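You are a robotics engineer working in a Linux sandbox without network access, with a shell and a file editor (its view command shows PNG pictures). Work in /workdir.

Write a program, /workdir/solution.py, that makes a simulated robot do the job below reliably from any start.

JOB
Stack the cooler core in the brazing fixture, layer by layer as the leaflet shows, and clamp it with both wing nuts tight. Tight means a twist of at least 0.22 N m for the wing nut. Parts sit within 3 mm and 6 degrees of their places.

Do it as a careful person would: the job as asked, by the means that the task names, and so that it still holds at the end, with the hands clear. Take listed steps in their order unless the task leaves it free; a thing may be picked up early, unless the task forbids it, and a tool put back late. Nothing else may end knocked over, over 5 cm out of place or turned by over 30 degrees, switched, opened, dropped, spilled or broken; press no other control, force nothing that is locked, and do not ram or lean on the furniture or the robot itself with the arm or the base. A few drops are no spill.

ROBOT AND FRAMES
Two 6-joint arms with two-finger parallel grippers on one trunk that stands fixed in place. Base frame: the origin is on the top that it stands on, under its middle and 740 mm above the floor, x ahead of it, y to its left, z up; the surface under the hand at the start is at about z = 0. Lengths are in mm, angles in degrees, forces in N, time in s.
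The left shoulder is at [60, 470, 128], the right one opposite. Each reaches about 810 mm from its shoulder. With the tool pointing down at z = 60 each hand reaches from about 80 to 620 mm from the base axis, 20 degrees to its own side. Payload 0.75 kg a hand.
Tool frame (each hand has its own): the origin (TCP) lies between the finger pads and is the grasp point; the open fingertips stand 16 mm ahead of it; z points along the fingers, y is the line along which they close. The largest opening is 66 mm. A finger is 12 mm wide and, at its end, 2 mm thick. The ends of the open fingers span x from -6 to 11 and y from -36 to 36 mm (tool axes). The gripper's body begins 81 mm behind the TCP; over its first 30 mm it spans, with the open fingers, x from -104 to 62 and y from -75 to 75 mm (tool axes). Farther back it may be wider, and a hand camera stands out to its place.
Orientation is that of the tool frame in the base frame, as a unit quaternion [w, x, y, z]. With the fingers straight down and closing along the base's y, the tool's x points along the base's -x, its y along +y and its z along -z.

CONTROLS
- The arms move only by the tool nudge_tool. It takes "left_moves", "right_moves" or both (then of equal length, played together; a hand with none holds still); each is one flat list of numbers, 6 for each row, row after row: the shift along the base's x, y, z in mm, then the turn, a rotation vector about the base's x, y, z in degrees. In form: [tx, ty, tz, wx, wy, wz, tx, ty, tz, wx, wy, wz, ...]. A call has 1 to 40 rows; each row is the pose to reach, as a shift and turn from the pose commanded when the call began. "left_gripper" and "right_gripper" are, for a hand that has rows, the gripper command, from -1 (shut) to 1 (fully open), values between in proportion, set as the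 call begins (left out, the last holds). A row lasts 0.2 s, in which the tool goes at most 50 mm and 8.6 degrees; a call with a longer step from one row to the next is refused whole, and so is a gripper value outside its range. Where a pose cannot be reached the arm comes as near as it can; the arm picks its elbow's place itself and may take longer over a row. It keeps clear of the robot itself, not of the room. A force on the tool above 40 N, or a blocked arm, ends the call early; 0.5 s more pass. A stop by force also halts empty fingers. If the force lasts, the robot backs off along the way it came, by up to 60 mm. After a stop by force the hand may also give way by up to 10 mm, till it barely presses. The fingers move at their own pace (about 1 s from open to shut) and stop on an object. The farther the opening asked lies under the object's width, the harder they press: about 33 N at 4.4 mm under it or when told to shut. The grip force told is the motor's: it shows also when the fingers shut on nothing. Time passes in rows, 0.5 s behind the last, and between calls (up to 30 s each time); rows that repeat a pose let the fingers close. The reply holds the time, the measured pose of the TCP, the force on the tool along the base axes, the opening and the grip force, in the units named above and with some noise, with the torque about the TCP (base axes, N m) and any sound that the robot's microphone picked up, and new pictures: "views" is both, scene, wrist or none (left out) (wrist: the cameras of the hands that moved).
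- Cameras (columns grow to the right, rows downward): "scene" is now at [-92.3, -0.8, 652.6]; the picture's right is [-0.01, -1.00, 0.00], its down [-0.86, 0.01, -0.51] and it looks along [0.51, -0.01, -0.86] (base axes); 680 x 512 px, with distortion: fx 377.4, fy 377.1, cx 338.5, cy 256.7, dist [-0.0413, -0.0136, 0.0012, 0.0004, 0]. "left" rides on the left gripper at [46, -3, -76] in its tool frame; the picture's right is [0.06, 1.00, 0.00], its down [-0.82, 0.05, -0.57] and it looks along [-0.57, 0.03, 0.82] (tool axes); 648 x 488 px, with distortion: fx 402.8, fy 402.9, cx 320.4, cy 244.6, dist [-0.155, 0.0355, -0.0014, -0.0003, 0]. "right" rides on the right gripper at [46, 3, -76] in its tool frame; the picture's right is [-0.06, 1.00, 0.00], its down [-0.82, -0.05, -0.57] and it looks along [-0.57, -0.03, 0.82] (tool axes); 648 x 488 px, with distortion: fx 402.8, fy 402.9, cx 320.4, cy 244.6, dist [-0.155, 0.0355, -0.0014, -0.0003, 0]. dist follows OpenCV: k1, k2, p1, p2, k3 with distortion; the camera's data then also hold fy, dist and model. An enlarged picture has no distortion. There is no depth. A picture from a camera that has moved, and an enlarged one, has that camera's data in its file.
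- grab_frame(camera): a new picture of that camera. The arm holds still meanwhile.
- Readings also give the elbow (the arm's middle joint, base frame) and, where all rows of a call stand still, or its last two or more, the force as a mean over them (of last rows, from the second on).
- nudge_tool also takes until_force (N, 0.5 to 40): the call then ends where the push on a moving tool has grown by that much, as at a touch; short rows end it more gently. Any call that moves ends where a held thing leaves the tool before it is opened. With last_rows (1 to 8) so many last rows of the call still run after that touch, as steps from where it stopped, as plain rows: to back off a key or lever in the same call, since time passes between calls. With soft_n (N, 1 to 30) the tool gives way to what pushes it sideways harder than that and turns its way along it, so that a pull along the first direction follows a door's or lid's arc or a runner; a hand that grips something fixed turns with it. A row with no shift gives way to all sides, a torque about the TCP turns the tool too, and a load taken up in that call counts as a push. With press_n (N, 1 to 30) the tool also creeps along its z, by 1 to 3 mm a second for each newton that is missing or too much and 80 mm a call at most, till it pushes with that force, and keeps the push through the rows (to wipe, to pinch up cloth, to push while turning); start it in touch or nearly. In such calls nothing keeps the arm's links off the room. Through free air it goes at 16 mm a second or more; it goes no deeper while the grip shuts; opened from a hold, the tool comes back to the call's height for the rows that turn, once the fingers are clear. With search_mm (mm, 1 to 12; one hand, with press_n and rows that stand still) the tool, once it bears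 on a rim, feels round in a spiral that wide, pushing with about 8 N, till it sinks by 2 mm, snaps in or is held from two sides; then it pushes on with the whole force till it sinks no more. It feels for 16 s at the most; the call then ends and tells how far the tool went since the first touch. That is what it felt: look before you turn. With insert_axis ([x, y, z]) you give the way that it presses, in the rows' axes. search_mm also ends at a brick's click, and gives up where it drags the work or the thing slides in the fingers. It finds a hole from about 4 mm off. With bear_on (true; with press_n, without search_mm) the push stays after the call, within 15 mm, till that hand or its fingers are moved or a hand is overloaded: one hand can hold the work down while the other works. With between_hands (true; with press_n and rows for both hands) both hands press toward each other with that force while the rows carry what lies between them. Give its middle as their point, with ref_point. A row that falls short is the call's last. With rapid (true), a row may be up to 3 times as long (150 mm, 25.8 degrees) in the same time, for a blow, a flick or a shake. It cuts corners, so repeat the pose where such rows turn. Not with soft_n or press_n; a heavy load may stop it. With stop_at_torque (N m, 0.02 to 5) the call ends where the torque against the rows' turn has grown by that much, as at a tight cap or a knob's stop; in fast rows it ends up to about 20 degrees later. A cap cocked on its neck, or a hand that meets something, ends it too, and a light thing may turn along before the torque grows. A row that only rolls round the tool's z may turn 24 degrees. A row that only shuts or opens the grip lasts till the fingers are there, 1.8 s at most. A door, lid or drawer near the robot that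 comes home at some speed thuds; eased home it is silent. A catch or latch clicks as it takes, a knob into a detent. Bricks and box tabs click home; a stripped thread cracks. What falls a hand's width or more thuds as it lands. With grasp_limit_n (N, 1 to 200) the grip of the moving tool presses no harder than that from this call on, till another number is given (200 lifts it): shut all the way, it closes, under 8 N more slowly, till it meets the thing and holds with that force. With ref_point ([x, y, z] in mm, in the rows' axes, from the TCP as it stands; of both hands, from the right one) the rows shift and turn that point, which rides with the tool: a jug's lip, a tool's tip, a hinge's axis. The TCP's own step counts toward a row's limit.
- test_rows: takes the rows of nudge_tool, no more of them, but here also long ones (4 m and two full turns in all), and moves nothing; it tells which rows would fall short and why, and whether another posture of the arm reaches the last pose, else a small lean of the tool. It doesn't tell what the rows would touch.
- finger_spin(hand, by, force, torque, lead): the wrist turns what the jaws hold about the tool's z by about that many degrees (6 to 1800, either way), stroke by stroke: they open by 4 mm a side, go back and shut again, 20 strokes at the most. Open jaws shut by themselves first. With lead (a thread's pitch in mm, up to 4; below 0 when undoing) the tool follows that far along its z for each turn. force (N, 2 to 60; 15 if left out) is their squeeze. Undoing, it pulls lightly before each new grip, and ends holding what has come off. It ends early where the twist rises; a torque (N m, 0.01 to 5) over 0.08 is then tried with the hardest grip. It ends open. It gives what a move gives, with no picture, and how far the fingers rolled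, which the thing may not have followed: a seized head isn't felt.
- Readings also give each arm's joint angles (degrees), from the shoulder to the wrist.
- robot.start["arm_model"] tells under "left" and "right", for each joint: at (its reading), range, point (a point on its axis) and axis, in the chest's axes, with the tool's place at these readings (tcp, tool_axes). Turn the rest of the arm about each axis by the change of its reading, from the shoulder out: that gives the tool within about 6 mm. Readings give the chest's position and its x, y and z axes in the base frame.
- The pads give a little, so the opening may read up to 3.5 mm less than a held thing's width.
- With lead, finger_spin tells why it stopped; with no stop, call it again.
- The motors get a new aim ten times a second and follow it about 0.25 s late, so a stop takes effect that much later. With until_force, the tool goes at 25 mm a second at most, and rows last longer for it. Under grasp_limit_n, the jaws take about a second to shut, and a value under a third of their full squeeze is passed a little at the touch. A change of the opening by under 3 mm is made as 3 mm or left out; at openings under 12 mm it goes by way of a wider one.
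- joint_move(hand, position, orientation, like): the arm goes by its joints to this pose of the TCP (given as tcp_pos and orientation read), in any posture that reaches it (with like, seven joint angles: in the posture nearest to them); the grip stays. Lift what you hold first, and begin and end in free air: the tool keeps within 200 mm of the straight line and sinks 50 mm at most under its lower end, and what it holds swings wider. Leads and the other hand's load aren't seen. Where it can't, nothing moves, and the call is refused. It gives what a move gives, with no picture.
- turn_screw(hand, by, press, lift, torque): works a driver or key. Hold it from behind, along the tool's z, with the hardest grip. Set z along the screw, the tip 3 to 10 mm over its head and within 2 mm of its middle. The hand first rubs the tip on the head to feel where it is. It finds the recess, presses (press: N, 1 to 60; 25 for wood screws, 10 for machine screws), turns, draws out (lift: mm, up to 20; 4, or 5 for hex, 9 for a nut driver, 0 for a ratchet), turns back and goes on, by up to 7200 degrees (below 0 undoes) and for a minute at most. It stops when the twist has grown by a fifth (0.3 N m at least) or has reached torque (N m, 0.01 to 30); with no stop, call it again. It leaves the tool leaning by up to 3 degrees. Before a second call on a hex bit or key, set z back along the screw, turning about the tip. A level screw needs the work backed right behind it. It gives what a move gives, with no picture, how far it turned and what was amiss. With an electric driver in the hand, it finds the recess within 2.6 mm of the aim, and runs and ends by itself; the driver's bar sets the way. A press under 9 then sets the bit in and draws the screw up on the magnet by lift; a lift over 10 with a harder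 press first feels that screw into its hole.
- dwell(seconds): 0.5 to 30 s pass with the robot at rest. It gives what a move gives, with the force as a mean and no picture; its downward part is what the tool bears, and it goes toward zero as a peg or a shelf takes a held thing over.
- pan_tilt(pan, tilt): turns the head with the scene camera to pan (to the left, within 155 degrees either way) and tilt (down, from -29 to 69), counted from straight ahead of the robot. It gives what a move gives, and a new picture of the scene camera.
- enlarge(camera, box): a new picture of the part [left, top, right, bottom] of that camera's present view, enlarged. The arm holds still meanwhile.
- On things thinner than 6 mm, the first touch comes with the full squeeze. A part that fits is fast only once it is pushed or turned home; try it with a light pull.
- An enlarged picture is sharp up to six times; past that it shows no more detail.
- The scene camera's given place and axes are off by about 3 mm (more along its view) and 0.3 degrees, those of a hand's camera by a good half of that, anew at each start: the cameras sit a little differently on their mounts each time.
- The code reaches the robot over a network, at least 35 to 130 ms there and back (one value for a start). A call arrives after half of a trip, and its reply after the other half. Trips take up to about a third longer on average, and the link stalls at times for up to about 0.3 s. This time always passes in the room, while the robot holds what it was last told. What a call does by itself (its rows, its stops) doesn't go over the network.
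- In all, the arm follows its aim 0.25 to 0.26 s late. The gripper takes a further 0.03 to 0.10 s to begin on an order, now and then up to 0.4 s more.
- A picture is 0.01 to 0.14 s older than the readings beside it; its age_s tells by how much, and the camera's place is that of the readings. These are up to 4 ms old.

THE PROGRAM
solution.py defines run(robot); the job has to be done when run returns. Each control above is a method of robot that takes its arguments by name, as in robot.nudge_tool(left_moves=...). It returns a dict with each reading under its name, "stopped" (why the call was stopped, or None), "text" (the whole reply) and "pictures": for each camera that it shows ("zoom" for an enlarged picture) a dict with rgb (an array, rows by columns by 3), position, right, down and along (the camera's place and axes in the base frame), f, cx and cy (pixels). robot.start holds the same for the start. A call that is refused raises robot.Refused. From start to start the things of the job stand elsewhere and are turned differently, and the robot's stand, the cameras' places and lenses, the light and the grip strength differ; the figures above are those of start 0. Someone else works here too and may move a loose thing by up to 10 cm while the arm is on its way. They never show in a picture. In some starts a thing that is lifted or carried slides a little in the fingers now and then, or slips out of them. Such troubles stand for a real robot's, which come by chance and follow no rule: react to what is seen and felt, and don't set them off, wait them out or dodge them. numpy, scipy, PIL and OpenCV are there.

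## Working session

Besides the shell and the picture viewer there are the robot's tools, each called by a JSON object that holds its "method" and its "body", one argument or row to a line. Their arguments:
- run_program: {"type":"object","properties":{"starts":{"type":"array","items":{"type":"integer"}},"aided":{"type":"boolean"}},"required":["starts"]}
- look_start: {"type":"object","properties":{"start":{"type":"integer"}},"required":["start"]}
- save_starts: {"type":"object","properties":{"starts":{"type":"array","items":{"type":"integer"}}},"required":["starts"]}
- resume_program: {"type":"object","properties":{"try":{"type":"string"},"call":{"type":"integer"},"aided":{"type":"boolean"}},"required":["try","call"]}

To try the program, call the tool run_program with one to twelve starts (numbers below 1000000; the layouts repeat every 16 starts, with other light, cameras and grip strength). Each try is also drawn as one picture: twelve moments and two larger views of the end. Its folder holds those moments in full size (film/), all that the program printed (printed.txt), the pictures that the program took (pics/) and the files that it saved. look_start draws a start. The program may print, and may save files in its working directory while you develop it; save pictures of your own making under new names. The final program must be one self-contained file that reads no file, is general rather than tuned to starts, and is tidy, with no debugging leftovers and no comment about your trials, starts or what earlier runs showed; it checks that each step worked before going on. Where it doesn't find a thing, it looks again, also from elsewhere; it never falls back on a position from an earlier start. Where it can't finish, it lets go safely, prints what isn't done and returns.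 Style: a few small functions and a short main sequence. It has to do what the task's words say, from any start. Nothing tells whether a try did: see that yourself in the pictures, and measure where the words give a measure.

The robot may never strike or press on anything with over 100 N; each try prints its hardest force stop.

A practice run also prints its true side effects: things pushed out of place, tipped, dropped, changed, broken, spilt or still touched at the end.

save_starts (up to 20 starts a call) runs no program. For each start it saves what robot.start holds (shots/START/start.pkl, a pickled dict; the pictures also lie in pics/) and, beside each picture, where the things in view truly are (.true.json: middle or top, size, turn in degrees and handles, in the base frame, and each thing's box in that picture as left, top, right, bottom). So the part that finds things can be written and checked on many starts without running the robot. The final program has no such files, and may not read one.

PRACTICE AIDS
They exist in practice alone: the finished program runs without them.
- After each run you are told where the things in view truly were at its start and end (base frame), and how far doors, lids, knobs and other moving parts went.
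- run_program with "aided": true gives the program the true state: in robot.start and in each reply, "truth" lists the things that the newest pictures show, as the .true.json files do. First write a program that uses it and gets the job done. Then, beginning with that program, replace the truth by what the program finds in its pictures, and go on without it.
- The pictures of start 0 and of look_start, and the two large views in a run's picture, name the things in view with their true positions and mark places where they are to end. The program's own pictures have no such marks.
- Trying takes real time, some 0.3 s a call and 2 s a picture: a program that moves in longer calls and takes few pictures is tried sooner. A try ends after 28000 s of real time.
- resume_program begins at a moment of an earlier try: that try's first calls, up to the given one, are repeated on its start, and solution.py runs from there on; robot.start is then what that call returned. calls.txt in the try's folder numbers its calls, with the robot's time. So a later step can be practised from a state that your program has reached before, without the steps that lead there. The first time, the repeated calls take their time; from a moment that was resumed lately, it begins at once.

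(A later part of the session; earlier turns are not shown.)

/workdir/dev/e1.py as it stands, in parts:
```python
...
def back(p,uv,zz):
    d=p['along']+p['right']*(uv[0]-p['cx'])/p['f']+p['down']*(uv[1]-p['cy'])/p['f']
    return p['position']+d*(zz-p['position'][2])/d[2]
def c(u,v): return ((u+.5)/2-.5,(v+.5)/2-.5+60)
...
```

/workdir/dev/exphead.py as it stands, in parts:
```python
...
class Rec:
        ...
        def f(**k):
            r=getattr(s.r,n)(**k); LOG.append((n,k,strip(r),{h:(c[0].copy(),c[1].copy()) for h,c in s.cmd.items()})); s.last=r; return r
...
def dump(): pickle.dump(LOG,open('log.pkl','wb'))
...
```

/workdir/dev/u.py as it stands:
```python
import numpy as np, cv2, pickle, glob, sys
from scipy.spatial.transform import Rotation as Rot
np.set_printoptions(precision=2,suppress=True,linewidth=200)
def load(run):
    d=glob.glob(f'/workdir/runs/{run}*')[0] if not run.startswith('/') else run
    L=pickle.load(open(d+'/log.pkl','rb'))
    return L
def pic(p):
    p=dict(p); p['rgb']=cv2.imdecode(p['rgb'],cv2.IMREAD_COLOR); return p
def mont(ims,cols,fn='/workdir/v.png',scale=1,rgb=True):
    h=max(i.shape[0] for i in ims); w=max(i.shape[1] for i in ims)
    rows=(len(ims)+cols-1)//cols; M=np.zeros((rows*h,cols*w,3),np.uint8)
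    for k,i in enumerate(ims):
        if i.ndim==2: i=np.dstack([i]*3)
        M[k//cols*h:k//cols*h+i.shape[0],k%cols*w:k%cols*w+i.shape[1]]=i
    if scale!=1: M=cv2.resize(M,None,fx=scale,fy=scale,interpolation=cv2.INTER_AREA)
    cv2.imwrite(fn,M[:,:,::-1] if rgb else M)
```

```bash
cd /workdir/dev; cat > vis0.py <<'E'
import numpy as np, cv2
from scipy.spatial.transform import Rotation as Rot

def frame(p=(0,0,0),w=(0,0,0)):
    T=np.eye(4); T[:3,:3]=cv2.Rodrigues(np.radians(np.asarray(w,float)))[0]; T[:3,3]=p; return T
def inv(T):
    I=np.eye(4); I[:3,:3]=T[:3,:3].T; I[:3,3]=-T[:3,:3].T@T[:3,3]; return I
def apply(T,P): return P@T[:3,:3].T+T[:3,3]
def twist(T): return np.r_[T[:3,3],np.degrees(cv2.Rodrigues(np.ascontiguousarray(T[:3,:3]))[0].ravel())]
def ortho(R):
    u,_,v=np.linalg.svd(R); return u@v
class View:
    def __init__(s,p):
        s.rgb=p['rgb']; s.h,s.w=s.rgb.shape[:2]
        s.f=np.array([p['f'],p.get('fy',p['f'])]); s.c=np.array([p['cx'],p['cy']]); s.dist=np.array(p.get('dist',np.zeros(5)),float)
        s.T=np.eye(4); s.T[:3,:3]=ortho(np.array([p['right'],p['down'],p['along']]).T); s.T[:3,3]=p['position']
        s.tone=cv2.GaussianBlur(np.log(s.rgb.astype(np.float32)+25),(0,0),0.7)
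        s.mask=np.ones((s.h,s.w),np.uint8); s._maps=None
    def pix(s,P):
        z=np.maximum(P[...,2],1); x=np.clip(P[...,0]/z,-1.4,1.4); y=np.clip(P[...,1]/z,-1.4,1.4); k1,k2,p1,p2,_=s.dist
        r=x*x+y*y; g=1+k1*r+k2*r*r
        return np.stack([x*g+2*p1*x*y+p2*(r+2*x*x),y*g+p1*(r+2*y*y)+2*p2*x*y],-1)*s.f+s.c
    def rays(s,uv):
        K=np.array([[s.f[0],0,s.c[0]],[0,s.f[1],s.c[1]],[0,0,1]])
        n=cv2.undistortPointsIter(np.asarray(uv,float).reshape(-1,1,2),K,s.dist,None,None,(3,30,1e-6)).reshape(-1,2)
        return np.c_[n,np.ones(len(n))]
    def sees(s,uv,m=3):
        ok=(uv[:,0]>m)&(uv[:,0]<s.w-1-m)&(uv[:,1]>m)&(uv[:,1]<s.h-1-m)
        ok[ok]=s.mask[uv[ok,1].round().astype(int),uv[ok,0].round().astype(int)]>0
        return ok
    def maps(s):
        if s._maps is None:
            gx=cv2.Sobel(s.tone,-1,1,0,scale=1/8); gy=cv2.Sobel(s.tone,-1,0,1,scale=1/8)
            xx,xy,yy=[cv2.GaussianBlur((a*b).sum(2),(0,0),0.8) for a,b in ((gx,gx),(gx,gy),(gy,gy))]
            M=[]
            for k in range(8):
                c,n=np.cos(k*np.pi/8),np.sin(k*np.pi/8)
                a=c*c*xx+2*c*n*xy+n*n*yy; g=np.sqrt(np.maximum(a-3*(xx+yy-a),0))
                M.append(np.clip((g-0.012)/0.05,0,1).astype(np.float32)*s.mask)
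            s._maps=M
        return s._maps
class Shape:
    def __init__(s,boxes=(),posts=(),rings=()): s.boxes=[np.array(b,float) for b in boxes]; s.posts=posts; s.rings=rings
    def outline(s,eye,step):
        P,D,I=[],[],[]
        def line(a,b,i):
            L=np.linalg.norm(b-a); n=max(1,int(round(L/step))); t=(np.arange(n)+.5)/n
            P.append(a+t[:,None]*(b-a)); D.append(np.tile((b-a)/L,(n,1))); I.append(np.full(n,i))
        for bi,b in enumerate(s.boxes):
            for k in range(3):
                i,j=(k+1)%3,(k+2)%3
                for u in (0,1):
                    for v in (0,1):
                        if (eye[i]-b[u,i])*(2*u-1)>0 or (eye[j]-b[v,j])*(2*v-1)>0:
                            a=np.zeros(3); a[i]=b[u,i]; a[j]=b[v,j]; e=a.copy(); a[k]=b[0,k]; e[k]=b[1,k]; line(a,e,k*4+u*2+v)
        for x,y,z0,z1,r in s.posts:
            d=eye[:2]-(x,y); L=np.linalg.norm(d)
            if L>1.5*r:
                for sg in (1,-1):
                    a=np.arctan2(d[1],d[0])+sg*np.arccos(r/L); q=np.array([x+r*np.cos(a),y+r*np.sin(a)])
                    line(np.r_[q,z0],np.r_[q,z1],20)
        for x,y,z,r in s.rings:
            n=max(8,int(2*np.pi*r/step)); a=np.arange(n)*2*np.pi/n
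            P.append(np.c_[x+r*np.cos(a),y+r*np.sin(a),np.full(n,z)]); D.append(np.c_[-np.sin(a),np.cos(a),0*a]); I.append(np.full(n,30))
        return np.vstack(P),np.vstack(D),np.concatenate(I)
    def hides(s,eye,P):
        d=P-eye; d=np.where(np.abs(d)<1e-9,1e-9,d); L=np.linalg.norm(d,axis=1); h=np.zeros(len(P),bool)
        for b in s.boxes:
            t0=(b[0]+.2-eye)/d; t1=(b[1]-.2-eye)/d; a=np.minimum(t0,t1).max(1); e=np.maximum(t0,t1).min(1)
            h|=(a<e)&(e>0)&(a<1-0.5/L)
        for x,y,z0,z1,r in s.posts:
            o=eye[:2]-(x,y); A=(d[:,:2]**2).sum(1); B=d[:,:2]@o; C=o@o-(r-.15)**2; q=B*B-A*C; w=np.sqrt(np.maximum(q,0))
            u,v=(z0-eye[2])/d[:,2],(z1-eye[2])/d[:,2]
            a=np.maximum((-B-w)/A,np.minimum(u,v)); e=np.minimum((-B+w)/A,np.maximum(u,v))
            h|=(q>0)&(a<e)&(e>0)&(a<1-0.5/L)
        return h
def slab(l,w,h,**k): return Shape([[(-l/2,-w/2,0),(l/2,w/2,h)]],**k)
def samples(view,things,px=7):
    """things: list of (shape, pose in camera frame, use)."""
    out=[]
    for k,(sh,T,use) in enumerate(things):
        if not use or T[2,3]<-100: continue
        eye=inv(T)[:3,3]; P,D,I=sh.outline(eye,px*max(np.linalg.norm(eye),90)/view.f[0])
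        C=apply(T,P); uv=view.pix(C); ok=view.sees(uv)&(C[:,2]>20)
        for s2,T2,_ in things:
            if ok.any(): Ti=inv(T2); ok[ok]=~s2.hides(Ti[:3,3],apply(Ti,C[ok]))
        t=view.pix(apply(T,P+.1*D))-uv; t/=np.linalg.norm(t,axis=1)[:,None]+1e-9
        if ok.any(): out.append((k,P[ok],np.c_[-t[ok,1],t[ok,0]],I[ok]))
    return out
def linear(view,scene,x,px):
    th=scene(x); S=samples(view,th,px)
    if not S: return None
    def pr(th): return np.vstack([view.pix(apply(th[k][1],P)) for k,P,_,_ in S])
    uv=pr(th); J=np.stack([(pr(scene(x+.01*e))-uv)/.01 for e in np.eye(len(x))],-1)
    return uv,np.vstack([s[2] for s in S]),J,np.concatenate([s[0]*100+s[3] for s in S])
def edges(view,uv,n,r):
    s=np.arange(-r-1,r+1.01,.5); t=np.c_[n[:,1],-n[:,0]]; prof=0
    for o in (-2,0,2):
        q=((uv+o*t)[:,None]+s[None,:,None]*n[:,None]).astype(np.float32)
        prof=prof+cv2.remap(view.tone,q[...,0],q[...,1],cv2.INTER_LINEAR,borderMode=cv2.BORDER_REPLICATE)/3
    g=np.linalg.norm(prof[:,2:]-prof[:,:-2],axis=2); s=s[1:-1]
    pk=(g[:,1:-1]>=g[:,:-2])&(g[:,1:-1]>g[:,2:])
    sc=pk*np.minimum(g[:,1:-1],.12)*np.exp(-.5*(s[1:-1]/(.6*r))**2); i=sc.argmax(1)+1; k=np.arange(len(i))
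    a,b,c=g[k,i-1],g[k,i],g[k,i+1]
    return s[i]+.25*np.clip((a-c)/np.minimum(a-2*b+c,-1e-6),-1,1), np.clip((b-.012)/.04,0,1)*(sc.max(1)>0)
def refine(pairs,x0,sig,radii=(6,4,3,2,2),x=None,px=7):
    x0=np.array(x0,float); x=x0.copy() if x is None else x.copy(); W=np.diag(1/np.array(sig,float)**2)
    for r in radii:
        A,b,w=[],[],[]
        for view,scene in pairs:
            l=linear(view,scene,x,px)
            if l is None: continue
            uv,n,J,_=l; e,c=edges(view,uv,n,r); A.append(np.einsum('ni,nij->nj',n,J)); b.append(e); w.append(c)
        if not A: return x,0,np.linalg.inv(W)
        A,b,w=np.vstack(A),np.concatenate(b),np.concatenate(w); dx=0*x
        for _ in range(6):
            u=w/(1+((b-A@dx)/(.3*r))**2)**2/4
            H=A.T@(A*u[:,None])+W; dx=np.linalg.solve(H,A.T@(u*b)+W@(x0-x))
        x=x+dx
    return x,np.mean(w*(np.abs(b-A@dx)<1.2)),np.linalg.inv(H)
def search(view,scene,x0,sig,tols=(12,8,5,3,2),n=2500,px=12):
    rng=np.random.default_rng(0); x=np.array(x0,float); sig=np.array(sig,float)
    l=linear(view,scene,x,px)
    if l is None: return x
    uv,nn,J,_=l; o=np.round(np.arctan2(nn[:,1],nn[:,0])/np.pi*8).astype(int)%8
    if len(uv)>300: k=rng.choice(len(uv),300,replace=False); uv,J,o=uv[k],J[k],o[k]
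    X=rng.normal(size=(n*2,len(x)))*sig; B=np.einsum('nij,nik->jk',J,J)/len(J)
    for tol in tols:
        K=cv2.getStructuringElement(cv2.MORPH_ELLIPSE,(2*(tol//2)+1,)*2)
        M=np.stack([cv2.GaussianBlur(cv2.dilate(m,K),(0,0),tol/2) for m in view.maps()])
        Lc=np.linalg.cholesky(np.linalg.inv(B*len(x)/tol**2+np.diag(4/sig**2)))
        for it in range(2):
            q=np.round(uv+np.einsum('nij,mj->mni',J,X)).astype(int)
            sc=M[o,q[...,1].clip(0,view.h-1),q[...,0].clip(0,view.w-1)].mean(1)-.004*((X/sig)**2).sum(1)
            best=X[np.argsort(-sc)[:n//25]]
            X=np.vstack([best,np.repeat(best,24,0)+rng.normal(size=(24*len(best),len(x)))@Lc.T])
    return x+best[0]
def draw(view,things,scale=1,col=(0,255,0),px=5):
    im=cv2.resize(view.rgb,None,fx=scale,fy=scale,interpolation=cv2.INTER_CUBIC)
    for k,P,n,_ in samples(view,things,px):
        for u in view.pix(apply(things[k][1],P)): cv2.circle(im,tuple(np.round(((u+.5)*scale-.5)*16).astype(int)),10,col,-1,cv2.LINE_AA,4)
    return im
def fixture(L=220,W=100,H=12,sx=84.8,px=52.3,py=31.6,ph=63,sh=93,pr=4,sr=4,prt=2.2,srt=2.8):
    pins=[(a*px,b*py) for a in (1,-1) for b in (1,-1)]; st=[(sx,0),(-sx,0)]
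    return slab(L,W,H,posts=[(x,y,H,ph-6,pr) for x,y in pins]+[(x,y,H,sh-2,sr) for x,y in st],rings=[(x,y,ph,prt) for x,y in pins]+[(x,y,sh,srt) for x,y in st])
def truth_things(tr):
    out=[]
    for t in tr:
        if 'nut' in t['name']: continue
        l,w,h=t['size']; out.append((slab(l,w,h),frame(t['centre'][:2]+[t['foot_top_z'][0]],(0,0,t['yaw'])),'fin' not in t['name']))
    return out
E
cat > e2.py <<'E'
from u import *
from vis0 import *
import time
L=load('003')
tr=[r['truth'] for n,k,r,c in L if n=='pan_tilt'][0]
W=truth_things(tr)+[(fixture(),frame((260,70,0),(0,0,-90)),True)]
out=[];ims=[]
for i,(n,k,r,c) in enumerate(L):
    if n!='grab_frame': continue
    h=k['camera']; v=View(pic(r['pictures'][h])); rd=L[i-1][2]
    if h=='left': polys=[[(0,200),(195,140),(203,185),(100,488),(0,488)],[(460,155),(447,195),(525,488),(648,488),(648,225)]]
    else: polys=[[(0,222),(192,152),(204,195),(120,488),(0,488)],[(454,137),(444,180),(548,488),(648,488),(648,195)]]
    for p in polys: cv2.fillPoly(v.mask,[np.array(p)],0)
    v.mask=cv2.erode(v.mask,np.ones((7,7)))
    q=rd[h+'_orientation']; E=np.eye(4); E[:3,:3]=Rot.from_quat([*q[1:],q[0]]).as_matrix(); E[:3,3]=rd[h+'_tcp_pos']
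    X=inv(E)@v.T
    def scene(x):
        Ci=inv(E@frame(x[:3],x[3:])@X); return [(s,Ci@T,u) for s,T,u in W]
    t0=time.time()
    x=np.zeros(6); 
    x=search(v,scene,x,[5,5,5,2.5,2.5,2.5],tols=(20,12,8,5,3))
    x=search(v,scene,x,[2,2,2,1,1,1],tols=(8,5,3))
    x,qu,C=refine([(v,scene)],np.zeros(6),[10,10,10,5,5,5],x=x)
    print(h,np.array(rd[h+'_joint angles']),x,round(qu,2),'base',E[:3,:3]@x[:3],E[:3,:3]@x[3:],round(time.time()-t0,1))
    out.append((i,h,E,X,x,qu)); ims.append(draw(v,scene(x)))
pickle.dump(out,open('e2.pkl','wb'))
mont([ims[i] for i in (1,2,11,20)],2)
E
python3 e2.py
```

```text
left [ 63.3  18.3   0.   81.1  -0.1  81.4 -26.5] [-3.03 -6.34 -2.43  2.7  -2.79 -1.28] 0.96 base [-6.32 -3.08  2.44] [-2.79  2.67  1.33] 0.7
left [ 59.6  11.2   0.   97.2   0.   74.  -30.5] [-3.23 -6.46 -2.23  2.49 -2.94 -1.76] 0.88 base [-6.42 -3.3   2.26] [-2.9   2.43  1.91] 0.7
left [67.  16.8  0.  87.3 -0.2 76.6 66.8] [ 4.31 -3.31 -2.64  2.44  2.94 -1.58] 0.9 base [-4.31 -3.33  2.6 ] [-2.42  2.93  1.62] 0.6
left [57.3 18.   0.  85.5 -0.2 77.3 12.5] [ 0.73 -5.61 -2.13  3.89 -0.41 -1.51] 0.96 base [-4.47 -3.49  2.1 ] [-3.04  2.42  1.55] 0.6
left [ 57.   18.2   0.   85.3  -0.2  77.4 -77.9] [-4.83 -2.83 -1.84 -0.3  -4.12 -1.53] 0.88 base [-5.4  -1.44  1.85] [-3.12  2.68  1.58] 0.6
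left [  63.3   19.1    0.    84.2   -0.2   77.5 -116.4] [-5.71  0.41 -2.3  -2.88 -2.78 -1.5 ] 0.93 base [-5.69 -0.47  2.31] [-2.89  2.74  1.55] 0.5
left [ 63.4  19.4   0.   83.5  -0.1  78.1 -27. ] [-2.94 -6.12 -2.44  2.67 -2.79 -1.5 ] 0.93 base [-6.12 -2.93  2.44] [-2.76  2.67  1.56] 0.6
left [63.4 19.5  0.  83.5 -0.1 78.  63.2] [ 3.49 -3.37 -2.74  2.65  2.85 -1.5 ] 0.9 base [-3.49 -3.4   2.71] [-2.63  2.84  1.57] 0.7
left [ 63.4  19.5   0.   83.5  -0.2  78.1 123.2] [ 3.33  1.18 -2.56 -1.29  3.69 -1.57] 0.88 base [-2.69 -2.33  2.53] [-2.54  2.95  1.64] 0.5
left [38.5 17.7  0.  87.8 -0.1 76.7 38.6] [ 0.5  -3.51 -2.92  3.55  1.85 -1.42] 0.94 base [-0.41 -3.58  2.85] [-3.52  1.81  1.56] 0.4
left [ 38.5  17.6   0.   87.4  -0.2  76.7 -51.2] [-3.22 -3.91 -1.27  1.23 -3.82 -1.54] 0.91 base [-3.86 -3.27  1.28] [-3.8   1.17  1.64] 0.7
left [ 23.8  16.9   0.   89.5  -0.3  76.  -66.3] [-2.99 -2.88 -1.74  0.27 -3.99 -1.57] 0.89 base [-2.82 -3.02  1.78] [-3.93  0.24  1.72] 0.6
left [  23.6   16.9    0.    89.5   -0.2   76.  -116.3] [-3.11 -0.71 -1.09 -2.79 -3.05 -1.63] 0.88 base [-2.79 -1.48  1.16] [-4.03  0.5   1.79] 0.6
left [ 27.3  -5.4   0.  117.1   0.   70.  -63. ] [-5.05 -3.98 -1.02  0.48 -3.88 -1.98] 0.89 base [-3.98 -5.04  1.06] [-3.83  0.48  2.09] 0.6
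left [ 27.4  -5.5   0.  117.3   0.   69.9  27.1] [ 0.79 -3.87 -1.37  3.86  0.64 -1.76] 0.97 base [-0.77 -3.88  1.34] [-3.81  0.63  1.87] 0.3
left [ 59.8 -17.7   0.  129.    0.1  69.7  59.8] [ 6.68 -3.92 -1.67  2.89  2.52 -1.87] 0.94 base [-6.66 -3.95  1.68] [-2.88  2.49  1.92] 0.5
left [ 60.2 -17.8   0.  129.    0.1  70.1   0.3] [ 0.42 -9.88 -3.12  3.65 -1.07 -1.98] 0.9 base [-8.7  -4.67  3.16] [-2.73  2.58  2.06] 0.6
left [ 63.4  18.3   0.   81.6  -0.2  80.7 -26.4] [-3.18 -6.29 -2.3   2.7  -2.79 -1.29] 0.96 base [-6.26 -3.24  2.3 ] [-2.8   2.68  1.32] 0.6
left [52.1 23.   0.  64.5  0.  93.4 31.7] [ 1.98 -5.02 -1.87  3.73  0.88 -0.53] 0.96 base [-3.59 -4.04  1.85] [-3.19  2.12  0.58] 0.6
left [ 54.7  -3.2   0.  101.2  -0.1  83.9  -5.1] [-0.49 -8.15 -2.03  3.7  -1.61 -1.1 ] 0.93 base [-6.75 -4.58  2.03] [-3.24  2.35  1.22] 0.6
right [ 57.1   4.5   0.  106.6  -0.2  69.8 -32.6] [-0.47 -1.78 -2.38  1.47  0.56 -0.18] 0.9 base [1.79 0.5  2.36] [-0.56 -1.47  0.21] 0.6
right [ 48.8  12.1   0.   96.6  -0.1  71.9 -41.1] [-1.05 -1.51 -2.06  1.47  0.85 -0.11] 0.93 base [1.53 1.07 2.05] [-0.85 -1.47  0.13] 0.7
right [ 40.6  24.1   0.   78.4  -0.1  78.2 -49.3] [-1.62 -0.98 -2.09  1.49  1.11  0.19] 0.96 base [1.   1.64 2.07] [-1.12 -1.49 -0.17] 0.7
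right [48.4 14.   0.  95.4  0.1 72.8 48.2] [-2.25 -0.18 -2.58  1.04 -1.45 -0.04] 0.94 base [ 2.32 -0.1   2.53] [-1.03 -1.45  0.11] 0.6
right [48.5 13.9  0.  95.4 -0.2 72.8  3.9] [-1.9  -1.23 -2.1   1.73 -0.46 -0.08] 0.91 base [2.26 0.52 2.03] [-0.91 -1.55  0.14] 0.6
right [ 48.5  13.8   0.   95.4   0.   72.9 -86.3] [-0.24 -0.88 -2.04  0.51  1.7  -0.07] 0.94 base [0.51 0.85 2.  ] [-0.84 -1.55  0.13] 0.6
right [ 68.1  31.5   0.   64.1  -0.1  85.3 -22.1] [-1.7  -1.35 -2.25  1.63  0.09  0.33] 0.92 base [1.36 1.74 2.21] [-0.09 -1.64 -0.3 ] 0.6
right [ 69.4  42.1   0.   45.9  -0.1  93.1 -20.7] [-2.02 -1.26 -2.59  1.57  0.07  0.52] 0.91 base [1.28 2.06 2.55] [-0.08 -1.58 -0.49] 0.5
right [72.4 41.8  0.  49.8  0.  91.4 72.1] [-1.16  0.97 -2.64  0.22 -1.82  0.53] 0.93 base [1.19 1.1  2.57] [-0.22 -1.84 -0.43] 0.6
right [ 68.8  38.8   0.   55.1  -0.2  88.9 -71. ] [-0.97 -1.76 -2.75  0.83  1.37  0.46] 0.94 base [0.44 2.1  2.65] [-0.25 -1.6  -0.39] 0.4
right [ 39.4   2.6   0.  107.9   0.   71.4 -21. ] [-0.72 -2.04 -2.3   1.64  0.29 -0.12] 0.95 base [ 2.19 -0.33  2.26] [-1.06 -1.27  0.17] 0.7
right [ 62.2  -5.6   0.  117.3   0.1  69.8  41.9] [-2.63 -1.04 -2.95  1.06 -1.31 -0.1 ] 0.94 base [ 2.86 -0.01  2.92] [-0.54 -1.59  0.14] 0.6
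right [ 48.6   9.3   0.   84.5  -0.1  86.7 -41.4] [-1.13 -1.86 -2.06  1.51  0.85  0.37] 0.93 base [1.87 1.15 2.04] [-0.86 -1.51 -0.35] 0.7
right [ 56.8   6.3   0.  106.   -0.1  69.6 -33.2] [-0.21 -1.99 -2.7   1.47  0.58 -0.18] 0.85 base [2.04 0.29 2.66] [-0.58 -1.46  0.23] 0.7
```

View /workdir/v.png

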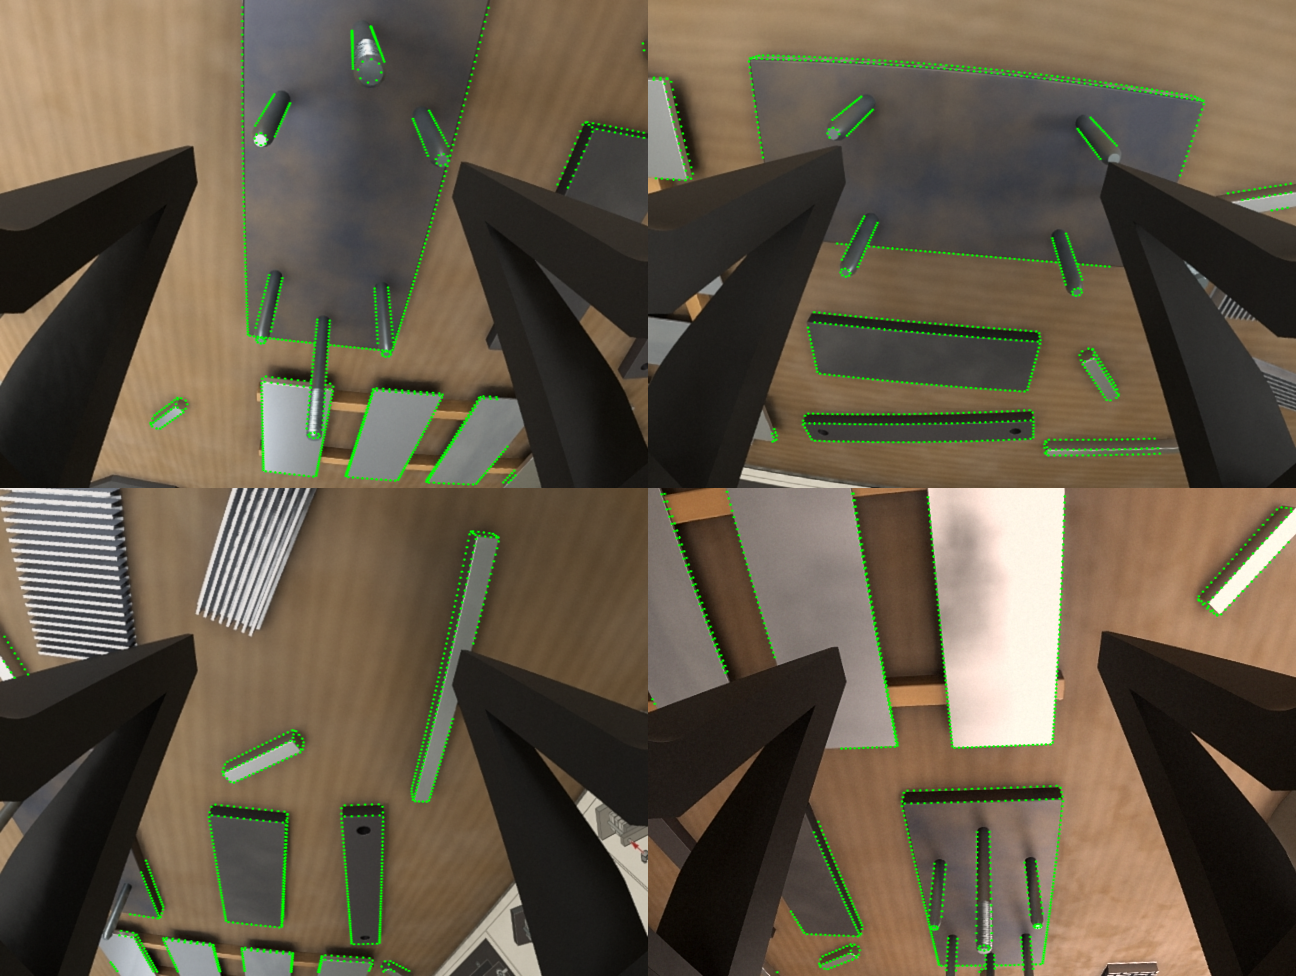

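```bash
cd /workdir/dev; cat > kin0.py <<'E'
from vis0 import *
class Kin:
    def __init__(s,m,chest):
        k=[0,1,3,4,5,6]; s.at=np.array(m['at'])[k]; s.lim=np.array(m['range'])[k]; s.pt=np.array(m['point'])[k]+chest
        s.ax=np.array(m['axis'])[k]; s.ax/=np.linalg.norm(s.ax,axis=1)[:,None]
        s.M=np.eye(4); s.M[:3,:3]=ortho(np.array(m['tool_axes']).T); s.M[:3,3]=np.array(m['tcp'])+chest
    def fk(s,q,jac=False):
        T=np.eye(4); A=[];P=[]
        for a,p,d in zip(s.ax,s.pt,q-s.at):
            A.append(T[:3,:3]@a); P.append(apply(T,p)); G=frame(w=a*d); G[:3,3]=p-G[:3,:3]@p; T=T@G
        T=T@s.M
        if not jac: return T
        A,P=np.array(A),np.array(P)
        return T,np.c_[np.radians(np.cross(A,T[:3,3]-P)),A].T,P
    def ik(s,T,q):
        q=np.array(q,float)
        for _ in range(30):
            F,J,_=s.fk(q,True); e=np.r_[T[:3,3]-F[:3,3],twist(T@inv(F))[3:]]
            d=np.linalg.solve(J.T@J+1e-4*np.eye(6),J.T@e); q+=d*min(1,20/np.abs(d).max())
            if np.abs(d).max()<1e-4: break
        return q
def rpose(rd,h):
    q=rd[h+'_orientation']; E=np.eye(4); E[:3,:3]=Rot.from_quat([*q[1:],q[0]]).as_matrix(); E[:3,3]=rd[h+'_tcp_pos']; return E
def rq(rd,h): return np.array(rd[h+'_joint angles'])[[0,1,3,4,5,6]]
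E
cat > e3.py <<'E'
from u import *
from kin0 import *
from scipy.optimize import least_squares
L=load('003'); st=L[0][2]
K={h:Kin(st['arm_model'][h],np.array(st['chest position'])) for h in ('left','right')}
O=pickle.load(open('e2.pkl','rb'))
for h in ('left','right'):
    k=K[h]; D=[]
    for i,hh,E,X,x,qu in O:
        if hh!=h: continue
        q=k.ik(E,rq(L[i-1][2],h)); c=L[i-1][3][h]; C=np.eye(4); C[:3,:3]=c[1]; C[:3,3]=c[0]; qc=k.ik(C,q)
        qt=k.ik(E@frame(x[:3],x[3:]),q)
        T,J,P=k.fk(q,True); r=lambda p:np.hypot(*(p-P[1])[:2])*np.sign((p-P[1])[:2]@(T[:3,3]-P[1])[:2])
        D.append((q,qc,E@frame(x[:3],x[3:]),r(P[2]),r(P[4])))
        print(h,q,'q-read',q-rq(L[i-1][2],h),'q-cmd',q-qc,'true-q',qt-q)
    def res(p,nf):
        o=[]
        for q,qc,Tt,re,rw in D:
            d=p[:6].copy()
            if nf>=1: d[1]+=p[12]*(rw-400)/100; d[2]+=p[13]*(rw-re-280)/100
            T=k.fk(q+d)@frame(p[6:9],p[9:12]); e=twist(inv(T)@Tt); o.append(e*[1,1,1,3,3,3])
        return np.r_[np.concatenate(o),p[:6]*.02,p[6:9]*.1,p[9:12]*1,p[12:]*.05]
    for nf in (0,1):
        s=least_squares(res,np.zeros(14),args=(nf,)); e=s.fun[:-14].reshape(-1,6)/[1,1,1,3,3,3]
        print(s.x,'rms',e.std(0))
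    print(e)
E
python3 e3.py
```

```text
left [ 63.24  18.23  81.24  -0.02  81.29 -26.64] q-read [-0.06 -0.07  0.14  0.08 -0.11 -0.14] q-cmd [-0.18 -0.04  1.02 -0.   -0.25 -0.02] true-q [-0.74 -0.99  1.09  3.71 -1.37 -0.06]
left [ 59.59  11.25  97.09   0.    74.05 -30.54] q-read [-0.01  0.05 -0.11  0.    0.05 -0.04] q-cmd [ 0.06  2.05 -0.11  0.02  0.43 -0.02] true-q [-0.78 -1.01  1.01  3.77 -1.24 -0.1 ]
left [67.02 16.85 87.29 -0.17 76.65 66.79] q-read [ 0.02  0.05 -0.01  0.03  0.05 -0.01] q-cmd [ 0.06  0.29  0.61 -0.22 -0.12 -0.12] true-q [-0.98 -0.57  0.41  3.77 -0.88 -0.3 ]
left [57.38 17.99 85.42 -0.3  77.4  12.59] q-read [ 0.08 -0.01 -0.08 -0.1   0.1   0.09] q-cmd [ 0.36  0.2   0.58 -0.31 -0.01  0.62] true-q [-0.94 -0.82  0.9   3.8  -1.29 -0.32]
left [ 57.    18.17  85.22  -0.19  77.4  -77.97] q-read [-0.   -0.03 -0.08  0.01 -0.   -0.07] q-cmd [-0.03  0.38  0.39 -0.15  0.02  0.03] true-q [-1.11 -1.17  1.49  4.08 -1.42 -0.53]
left [  63.33   19.1    84.14   -0.2    77.55 -116.33] q-read [ 0.03  0.   -0.06  0.    0.05  0.07] q-cmd [-0.11  0.13  1.1  -0.16 -0.41  0.27] true-q [-1.01 -1.41  1.75  3.88 -1.66 -0.41]
left [ 63.35  19.44  83.47  -0.06  78.1  -27.08] q-read [-0.05  0.04 -0.03  0.04 -0.   -0.08] q-cmd [-0.07  0.46  0.44 -0.04  0.08 -0.47] true-q [-0.76 -0.99  1.1   3.73 -1.36 -0.07]
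left [63.39 19.5  83.41 -0.06 78.07 63.13] q-read [-0.01  0.   -0.09  0.04  0.07 -0.07] q-cmd [-0.03  0.54  0.35 -0.11  0.08 -0.24] true-q [-1.07 -0.56  0.4   3.83 -0.87 -0.38]
left [ 63.47  19.49  83.46  -0.25  78.07 123.22] q-read [ 0.07 -0.01 -0.04 -0.05 -0.03  0.02] q-cmd [ 0.04  0.53  0.38 -0.29  0.13 -0.15] true-q [-1.25 -0.57  0.45  3.88 -0.77 -0.5 ]
left [38.52 17.68 87.69 -0.04 76.77 38.6 ] q-read [ 0.02 -0.02 -0.11  0.06  0.07  0.  ] q-cmd [ 0.08  1.2   0.9  -0.08  0.02  0.21] true-q [-1.39 -0.28 -0.06  4.   -0.35 -0.89]
left [ 38.47  17.66  87.34  -0.23  76.74 -51.2 ] q-read [-0.03  0.06 -0.06 -0.03  0.04  0.  ] q-cmd [ 0.02  1.16  0.57 -0.2  -0.02  0.39] true-q [-1.07 -1.18  1.58  3.86 -1.79 -0.49]
left [ 23.78  16.93  89.52  -0.35  75.91 -66.26] q-read [-0.02  0.03  0.02 -0.05 -0.09  0.04] q-cmd [ 0.22  2.06  0.34 -0.31 -0.06  0.22] true-q [-1.23 -1.22  1.51  3.86 -1.6  -0.66]
left [  23.64   16.85   89.52   -0.18   75.95 -116.22] q-read [ 0.04 -0.05  0.02  0.02 -0.05  0.08] q-cmd [ 0.09  1.99  0.33 -0.14  0.03  0.25] true-q [-1.52 -1.15  1.55  4.07 -1.47 -0.94]
left [ 27.3   -5.38 117.1    0.02  69.99 -63.08] q-read [-0.    0.02  0.    0.02 -0.01 -0.08] q-cmd [-0.11  1.63 -0.01  0.06  0.08 -0.45] true-q [-1.21 -1.15  1.11  3.92 -1.24 -0.62]
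left [ 27.38  -5.48 117.32  -0.01  69.88  27.11] q-read [-0.02  0.02  0.02 -0.01 -0.02  0.01] q-cmd [-0.01  1.53  0.2  -0.03 -0.04 -0.23] true-q [-1.71 -0.64  0.5   3.96 -0.96 -1.34]
left [ 59.85 -17.76 128.97   0.1   69.64  59.89] q-read [ 0.05 -0.06 -0.03  0.   -0.06  0.09] q-cmd [-0.38  1.08  0.4   0.06 -0.65 -0.29] true-q [-1.15 -0.97  0.58  3.88 -0.79 -0.64]
left [ 60.09 -17.82 128.9    0.19  70.18   0.23] q-read [-0.11 -0.02 -0.1   0.09  0.08 -0.07] q-cmd [-0.15  1.01  0.34  0.19 -0.13  0.04] true-q [-0.66 -1.06  0.35  3.86 -0.36  0.02]
left [ 63.32  18.28  81.51  -0.09  80.75 -26.38] q-read [-0.08 -0.02 -0.09  0.11  0.05  0.02] q-cmd [-0.11  0.01  1.29 -0.07 -0.79  0.23] true-q [-0.73 -0.95  1.06  3.72 -1.38 -0.09]
left [52.11 23.01 64.42 -0.02 93.42 31.67] q-read [ 0.01  0.01 -0.08 -0.02  0.02 -0.03] q-cmd [ 0.21  0.3   0.58 -0.04 -0.07 -0.19] true-q [-0.9  -0.74  0.89  3.64 -1.33 -0.2 ]
left [ 54.65  -3.21 101.17  -0.06  83.86  -5.13] q-read [-0.05 -0.01 -0.03  0.04 -0.04 -0.03] q-cmd [-0.2   2.02 -0.23 -0.06  0.01  0.06] true-q [-0.88 -0.92  0.72  3.84 -1.04 -0.22]
[-1.12 -0.56  1.58  3.9  -2.08 -0.58 -0.42 -1.44 -5.7  -0.12 -0.07 -0.    0.    0.  ] rms [1.06 0.95 0.72 0.11 0.12 0.08]
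[-1.15 -0.77  1.23  3.9  -1.57 -0.57 -0.51 -1.43 -2.66 -0.12 -0.03 -0.    0.14  0.07] rms [1.02 0.93 0.61 0.09 0.15 0.08]
[[-0.53 -1.15 -0.08 -0.13 -0.06 -0.03]
 [-0.57 -0.63  0.1  -0.04  0.   -0.03]
 [ 0.87 -0.38 -0.31  0.06 -0.07 -0.03]
 [ 0.22 -0.11  0.19  0.07 -0.14  0.  ]
 [-0.18 -0.43  0.43  0.1  -0.15 -0.03]
 [-1.45  0.05 -0.03 -0.1   0.17 -0.  ]
 [-0.56 -1.05 -0.03 -0.1  -0.06 -0.04]
 [ 0.4  -0.17 -0.44  0.09 -0.02 -0.05]
 [ 0.51  0.3  -0.39  0.02 -0.05 -0.12]
 [-1.81  1.07 -0.75  0.01  0.37  0.11]
 [ 0.6   0.39  0.96 -0.17 -0.14  0.02]
 [ 1.49  0.61  0.38 -0.12 -0.04  0.03]
 [ 1.59 -1.02  0.94  0.01 -0.1  -0.04]
 [ 0.84  1.06  0.77  0.11 -0.    0.  ]
 [-2.38  2.8   0.32  0.14  0.16  0.22]
 [ 0.3   0.63 -0.41 -0.01  0.1   0.13]
 [ 0.19 -0.93 -1.77  0.11  0.34 -0.03]
 [-0.72 -1.1   0.07 -0.12 -0.08 -0.  ]
 [ 1.03  0.18  0.34 -0.01 -0.24 -0.1 ]
 [ 0.16 -0.14 -0.3   0.06  0.   -0.03]]
right [ 57.15   4.52 106.61  -0.2   69.76 -32.67] q-read [ 0.05  0.02  0.01 -0.   -0.04 -0.07] q-cmd [ 0.39  0.03  1.11 -0.18 -0.28  0.62] true-q [ 0.65 -0.11 -0.33 -1.63  0.14  1.02]
right [ 48.84  12.08  96.67  -0.11  71.85 -41.01] q-read [ 0.04 -0.02  0.07 -0.01 -0.05  0.09] q-cmd [ 0.35  0.02  1.46 -0.08 -0.9   0.53] true-q [ 0.76  0.01 -0.41 -1.74  0.1   1.18]
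right [ 40.6   24.05  78.5   -0.09  78.16 -49.28] q-read [-0.   -0.05  0.1   0.01 -0.04  0.02] q-cmd [ 0.31 -0.18  1.71 -0.05 -0.85  0.49] true-q [ 0.84  0.01 -0.4  -1.85  0.02  1.41]
right [48.41 13.96 95.41  0.09 72.84 48.22] q-read [ 0.01 -0.04  0.01 -0.01  0.04  0.02] q-cmd [-0.07  1.89  0.2   0.05  0.1  -0.2 ] true-q [ 0.61 -0.01 -0.49 -1.83  0.33  1.09]
right [48.51 13.87 95.47 -0.12 72.8   3.83] q-read [ 0.01 -0.03  0.07  0.08 -0.   -0.07] q-cmd [ 0.02  1.81  0.26 -0.12  0.03  0.4 ] true-q [ 0.66  0.   -0.4  -1.82  0.08  1.12]
right [ 48.49  13.79  95.49  -0.03  72.78 -86.37] q-read [-0.01 -0.01  0.09 -0.03 -0.12 -0.07] q-cmd [-0.    1.73  0.27  0.02  0.07  0.17] true-q [ 0.86 -0.19 -0.12 -1.78 -0.05  1.32]
right [ 68.02  31.57  64.07  -0.08  85.41 -22.18] q-read [-0.08  0.07 -0.03  0.02  0.11 -0.08] q-cmd [ 0.03 -0.01  1.35 -0.06 -0.31 -0.13] true-q [ 0.54  0.03 -0.46 -1.55 -0.08  0.99]
right [ 69.34  42.09  45.89  -0.05  93.08 -20.71] q-read [-0.06 -0.01 -0.01  0.05 -0.02 -0.01] q-cmd [-0.23  0.13  1.39 -0.04 -0.5  -0.23] true-q [ 0.5   0.28 -0.99 -1.49  0.24  0.92]
right [72.39 41.85 49.76 -0.06 91.36 72.11] q-read [-0.01  0.05 -0.04 -0.06 -0.04  0.01] q-cmd [-0.19  3.   -0.32 -0.11  0.29 -0.42] true-q [ 0.58  0.06 -0.59 -1.78  0.21  1.05]
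right [ 68.85  38.94  54.8   -0.21  89.12 -70.96] q-read [ 0.05  0.14 -0.3  -0.01  0.22  0.04] q-cmd [ 0.03  2.65  0.21 -0.17  0.01  0.28] true-q [ 0.62  0.23 -0.9  -1.54  0.36  1.09]
right [ 39.4    2.56 107.93  -0.06  71.41 -21.04] q-read [ 0.   -0.04  0.03 -0.06  0.01 -0.04] q-cmd [ 0.22  1.61 -0.01 -0.05  0.27 -0.18] true-q [ 0.65 -0.07 -0.36 -1.7   0.14  1.07]
right [ 62.2   -5.63 117.33   0.06  69.79  41.96] q-read [ 0.   -0.03  0.03 -0.04 -0.01  0.06] q-cmd [-0.39  1.37  0.21  0.02 -0.11 -0.56] true-q [ 0.6  -0.13 -0.45 -1.76  0.33  1.1 ]
right [ 48.57   9.27  84.58  -0.    86.63 -41.48] q-read [-0.03 -0.03  0.08  0.1  -0.07 -0.08] q-cmd [ 0.08 -0.13  1.23  0.03 -0.64  0.08] true-q [ 0.74  0.15 -0.58 -1.7   0.1   1.2 ]
right [ 56.83   6.33 105.93  -0.1   69.65 -33.18] q-read [ 0.03  0.03 -0.07 -0.    0.05  0.02] q-cmd [ 0.08  1.84  0.43 -0.08 -0.38  0.11] true-q [ 0.59 -0.14 -0.35 -1.63  0.2   0.97]
[ 0.62  0.03  0.31 -1.68 -0.64  1.08 -0.92 -0.26 -4.08  0.03 -0.04  0.    0.    0.  ] rms [0.28 0.29 0.29 0.09 0.1  0.04]
[ 0.61  0.13  0.38 -1.69 -0.76  1.09 -0.86 -0.24 -5.04  0.04 -0.07 -0.   -0.04 -0.02] rms [0.29 0.27 0.26 0.09 0.09 0.04]
[[ 0.17  0.06 -0.03 -0.04 -0.01 -0.05]
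 [-0.35  0.03  0.27  0.04  0.07 -0.03]
 [-0.58  0.35  0.26  0.14  0.13  0.08]
 [-0.07  0.22 -0.22  0.12  0.01 -0.  ]
 [-0.19  0.04  0.27  0.09 -0.   -0.03]
 [-0.42  0.19  0.27  0.08  0.16 -0.02]
 [ 0.17 -0.38  0.19 -0.1  -0.17  0.02]
 [ 0.23 -0.6  -0.05 -0.18 -0.13 -0.02]
 [ 0.11 -0.12 -0.08 -0.02 -0.02  0.03]
 [ 0.25 -0.24 -0.25 -0.09 -0.07  0.04]
 [ 0.25  0.03  0.04 -0.    0.02 -0.03]
 [ 0.13  0.28 -0.58 -0.   -0.01  0.03]
 [-0.12  0.34  0.19  0.01  0.02  0.02]
 [ 0.42 -0.2  -0.34 -0.05 -0.   -0.04]]
```

```bash
cd /workdir/dev; cat >> u.py <<'E'
def plot(panels,fn='/workdir/v.png',W=1200,H=200):
    M=np.full((H*len(panels),W,3),255,np.uint8); cols=[(200,0,0),(0,120,255),(0,160,0),(160,0,160),(0,0,0)]
    for k,ys in enumerate(panels):
        lo=min(np.min(y) for y in ys); hi=max(np.max(y) for y in ys)+1e-9
        for y,c in zip(ys,cols):
            P=np.c_[60+np.arange(len(y))*(W-70)/max(1,len(y)-1),k*H+H-12-(np.array(y)-lo)/(hi-lo)*(H-24)].astype(np.int32)
            cv2.polylines(M,[P],False,c,1,cv2.LINE_AA)
            for p in P: cv2.circle(M,tuple(p),2,c,-1)
        cv2.putText(M,'%.2f'%hi,(0,k*H+16),0,.45,(0,0,0)); cv2.putText(M,'%.2f'%lo,(0,k*H+H-8),0,.45,(0,0,0)); cv2.line(M,(0,k*H),(W,k*H),(0,0,0))
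    cv2.imwrite(fn,M)
E
sed -i '/matplotlib/,$d' e4.py; echo "plot([(Q[:,j],QC[:,j]) for j in (0,1,2,4,5)])" >> e4.py; python3 e4.py; python3 -c "
import pkgutil; print([m.name for m in pkgutil.iter_modules() if 'site-packages' in str(m.module_finder)])"
```

```text
['OpenGL', 'PIL', 'absl', 'etils', 'fsspec', 'glfw', 'importlib_resources', 'mujoco', 'numpy', 'scipy', 'typing_extensions', 'zipp']
```

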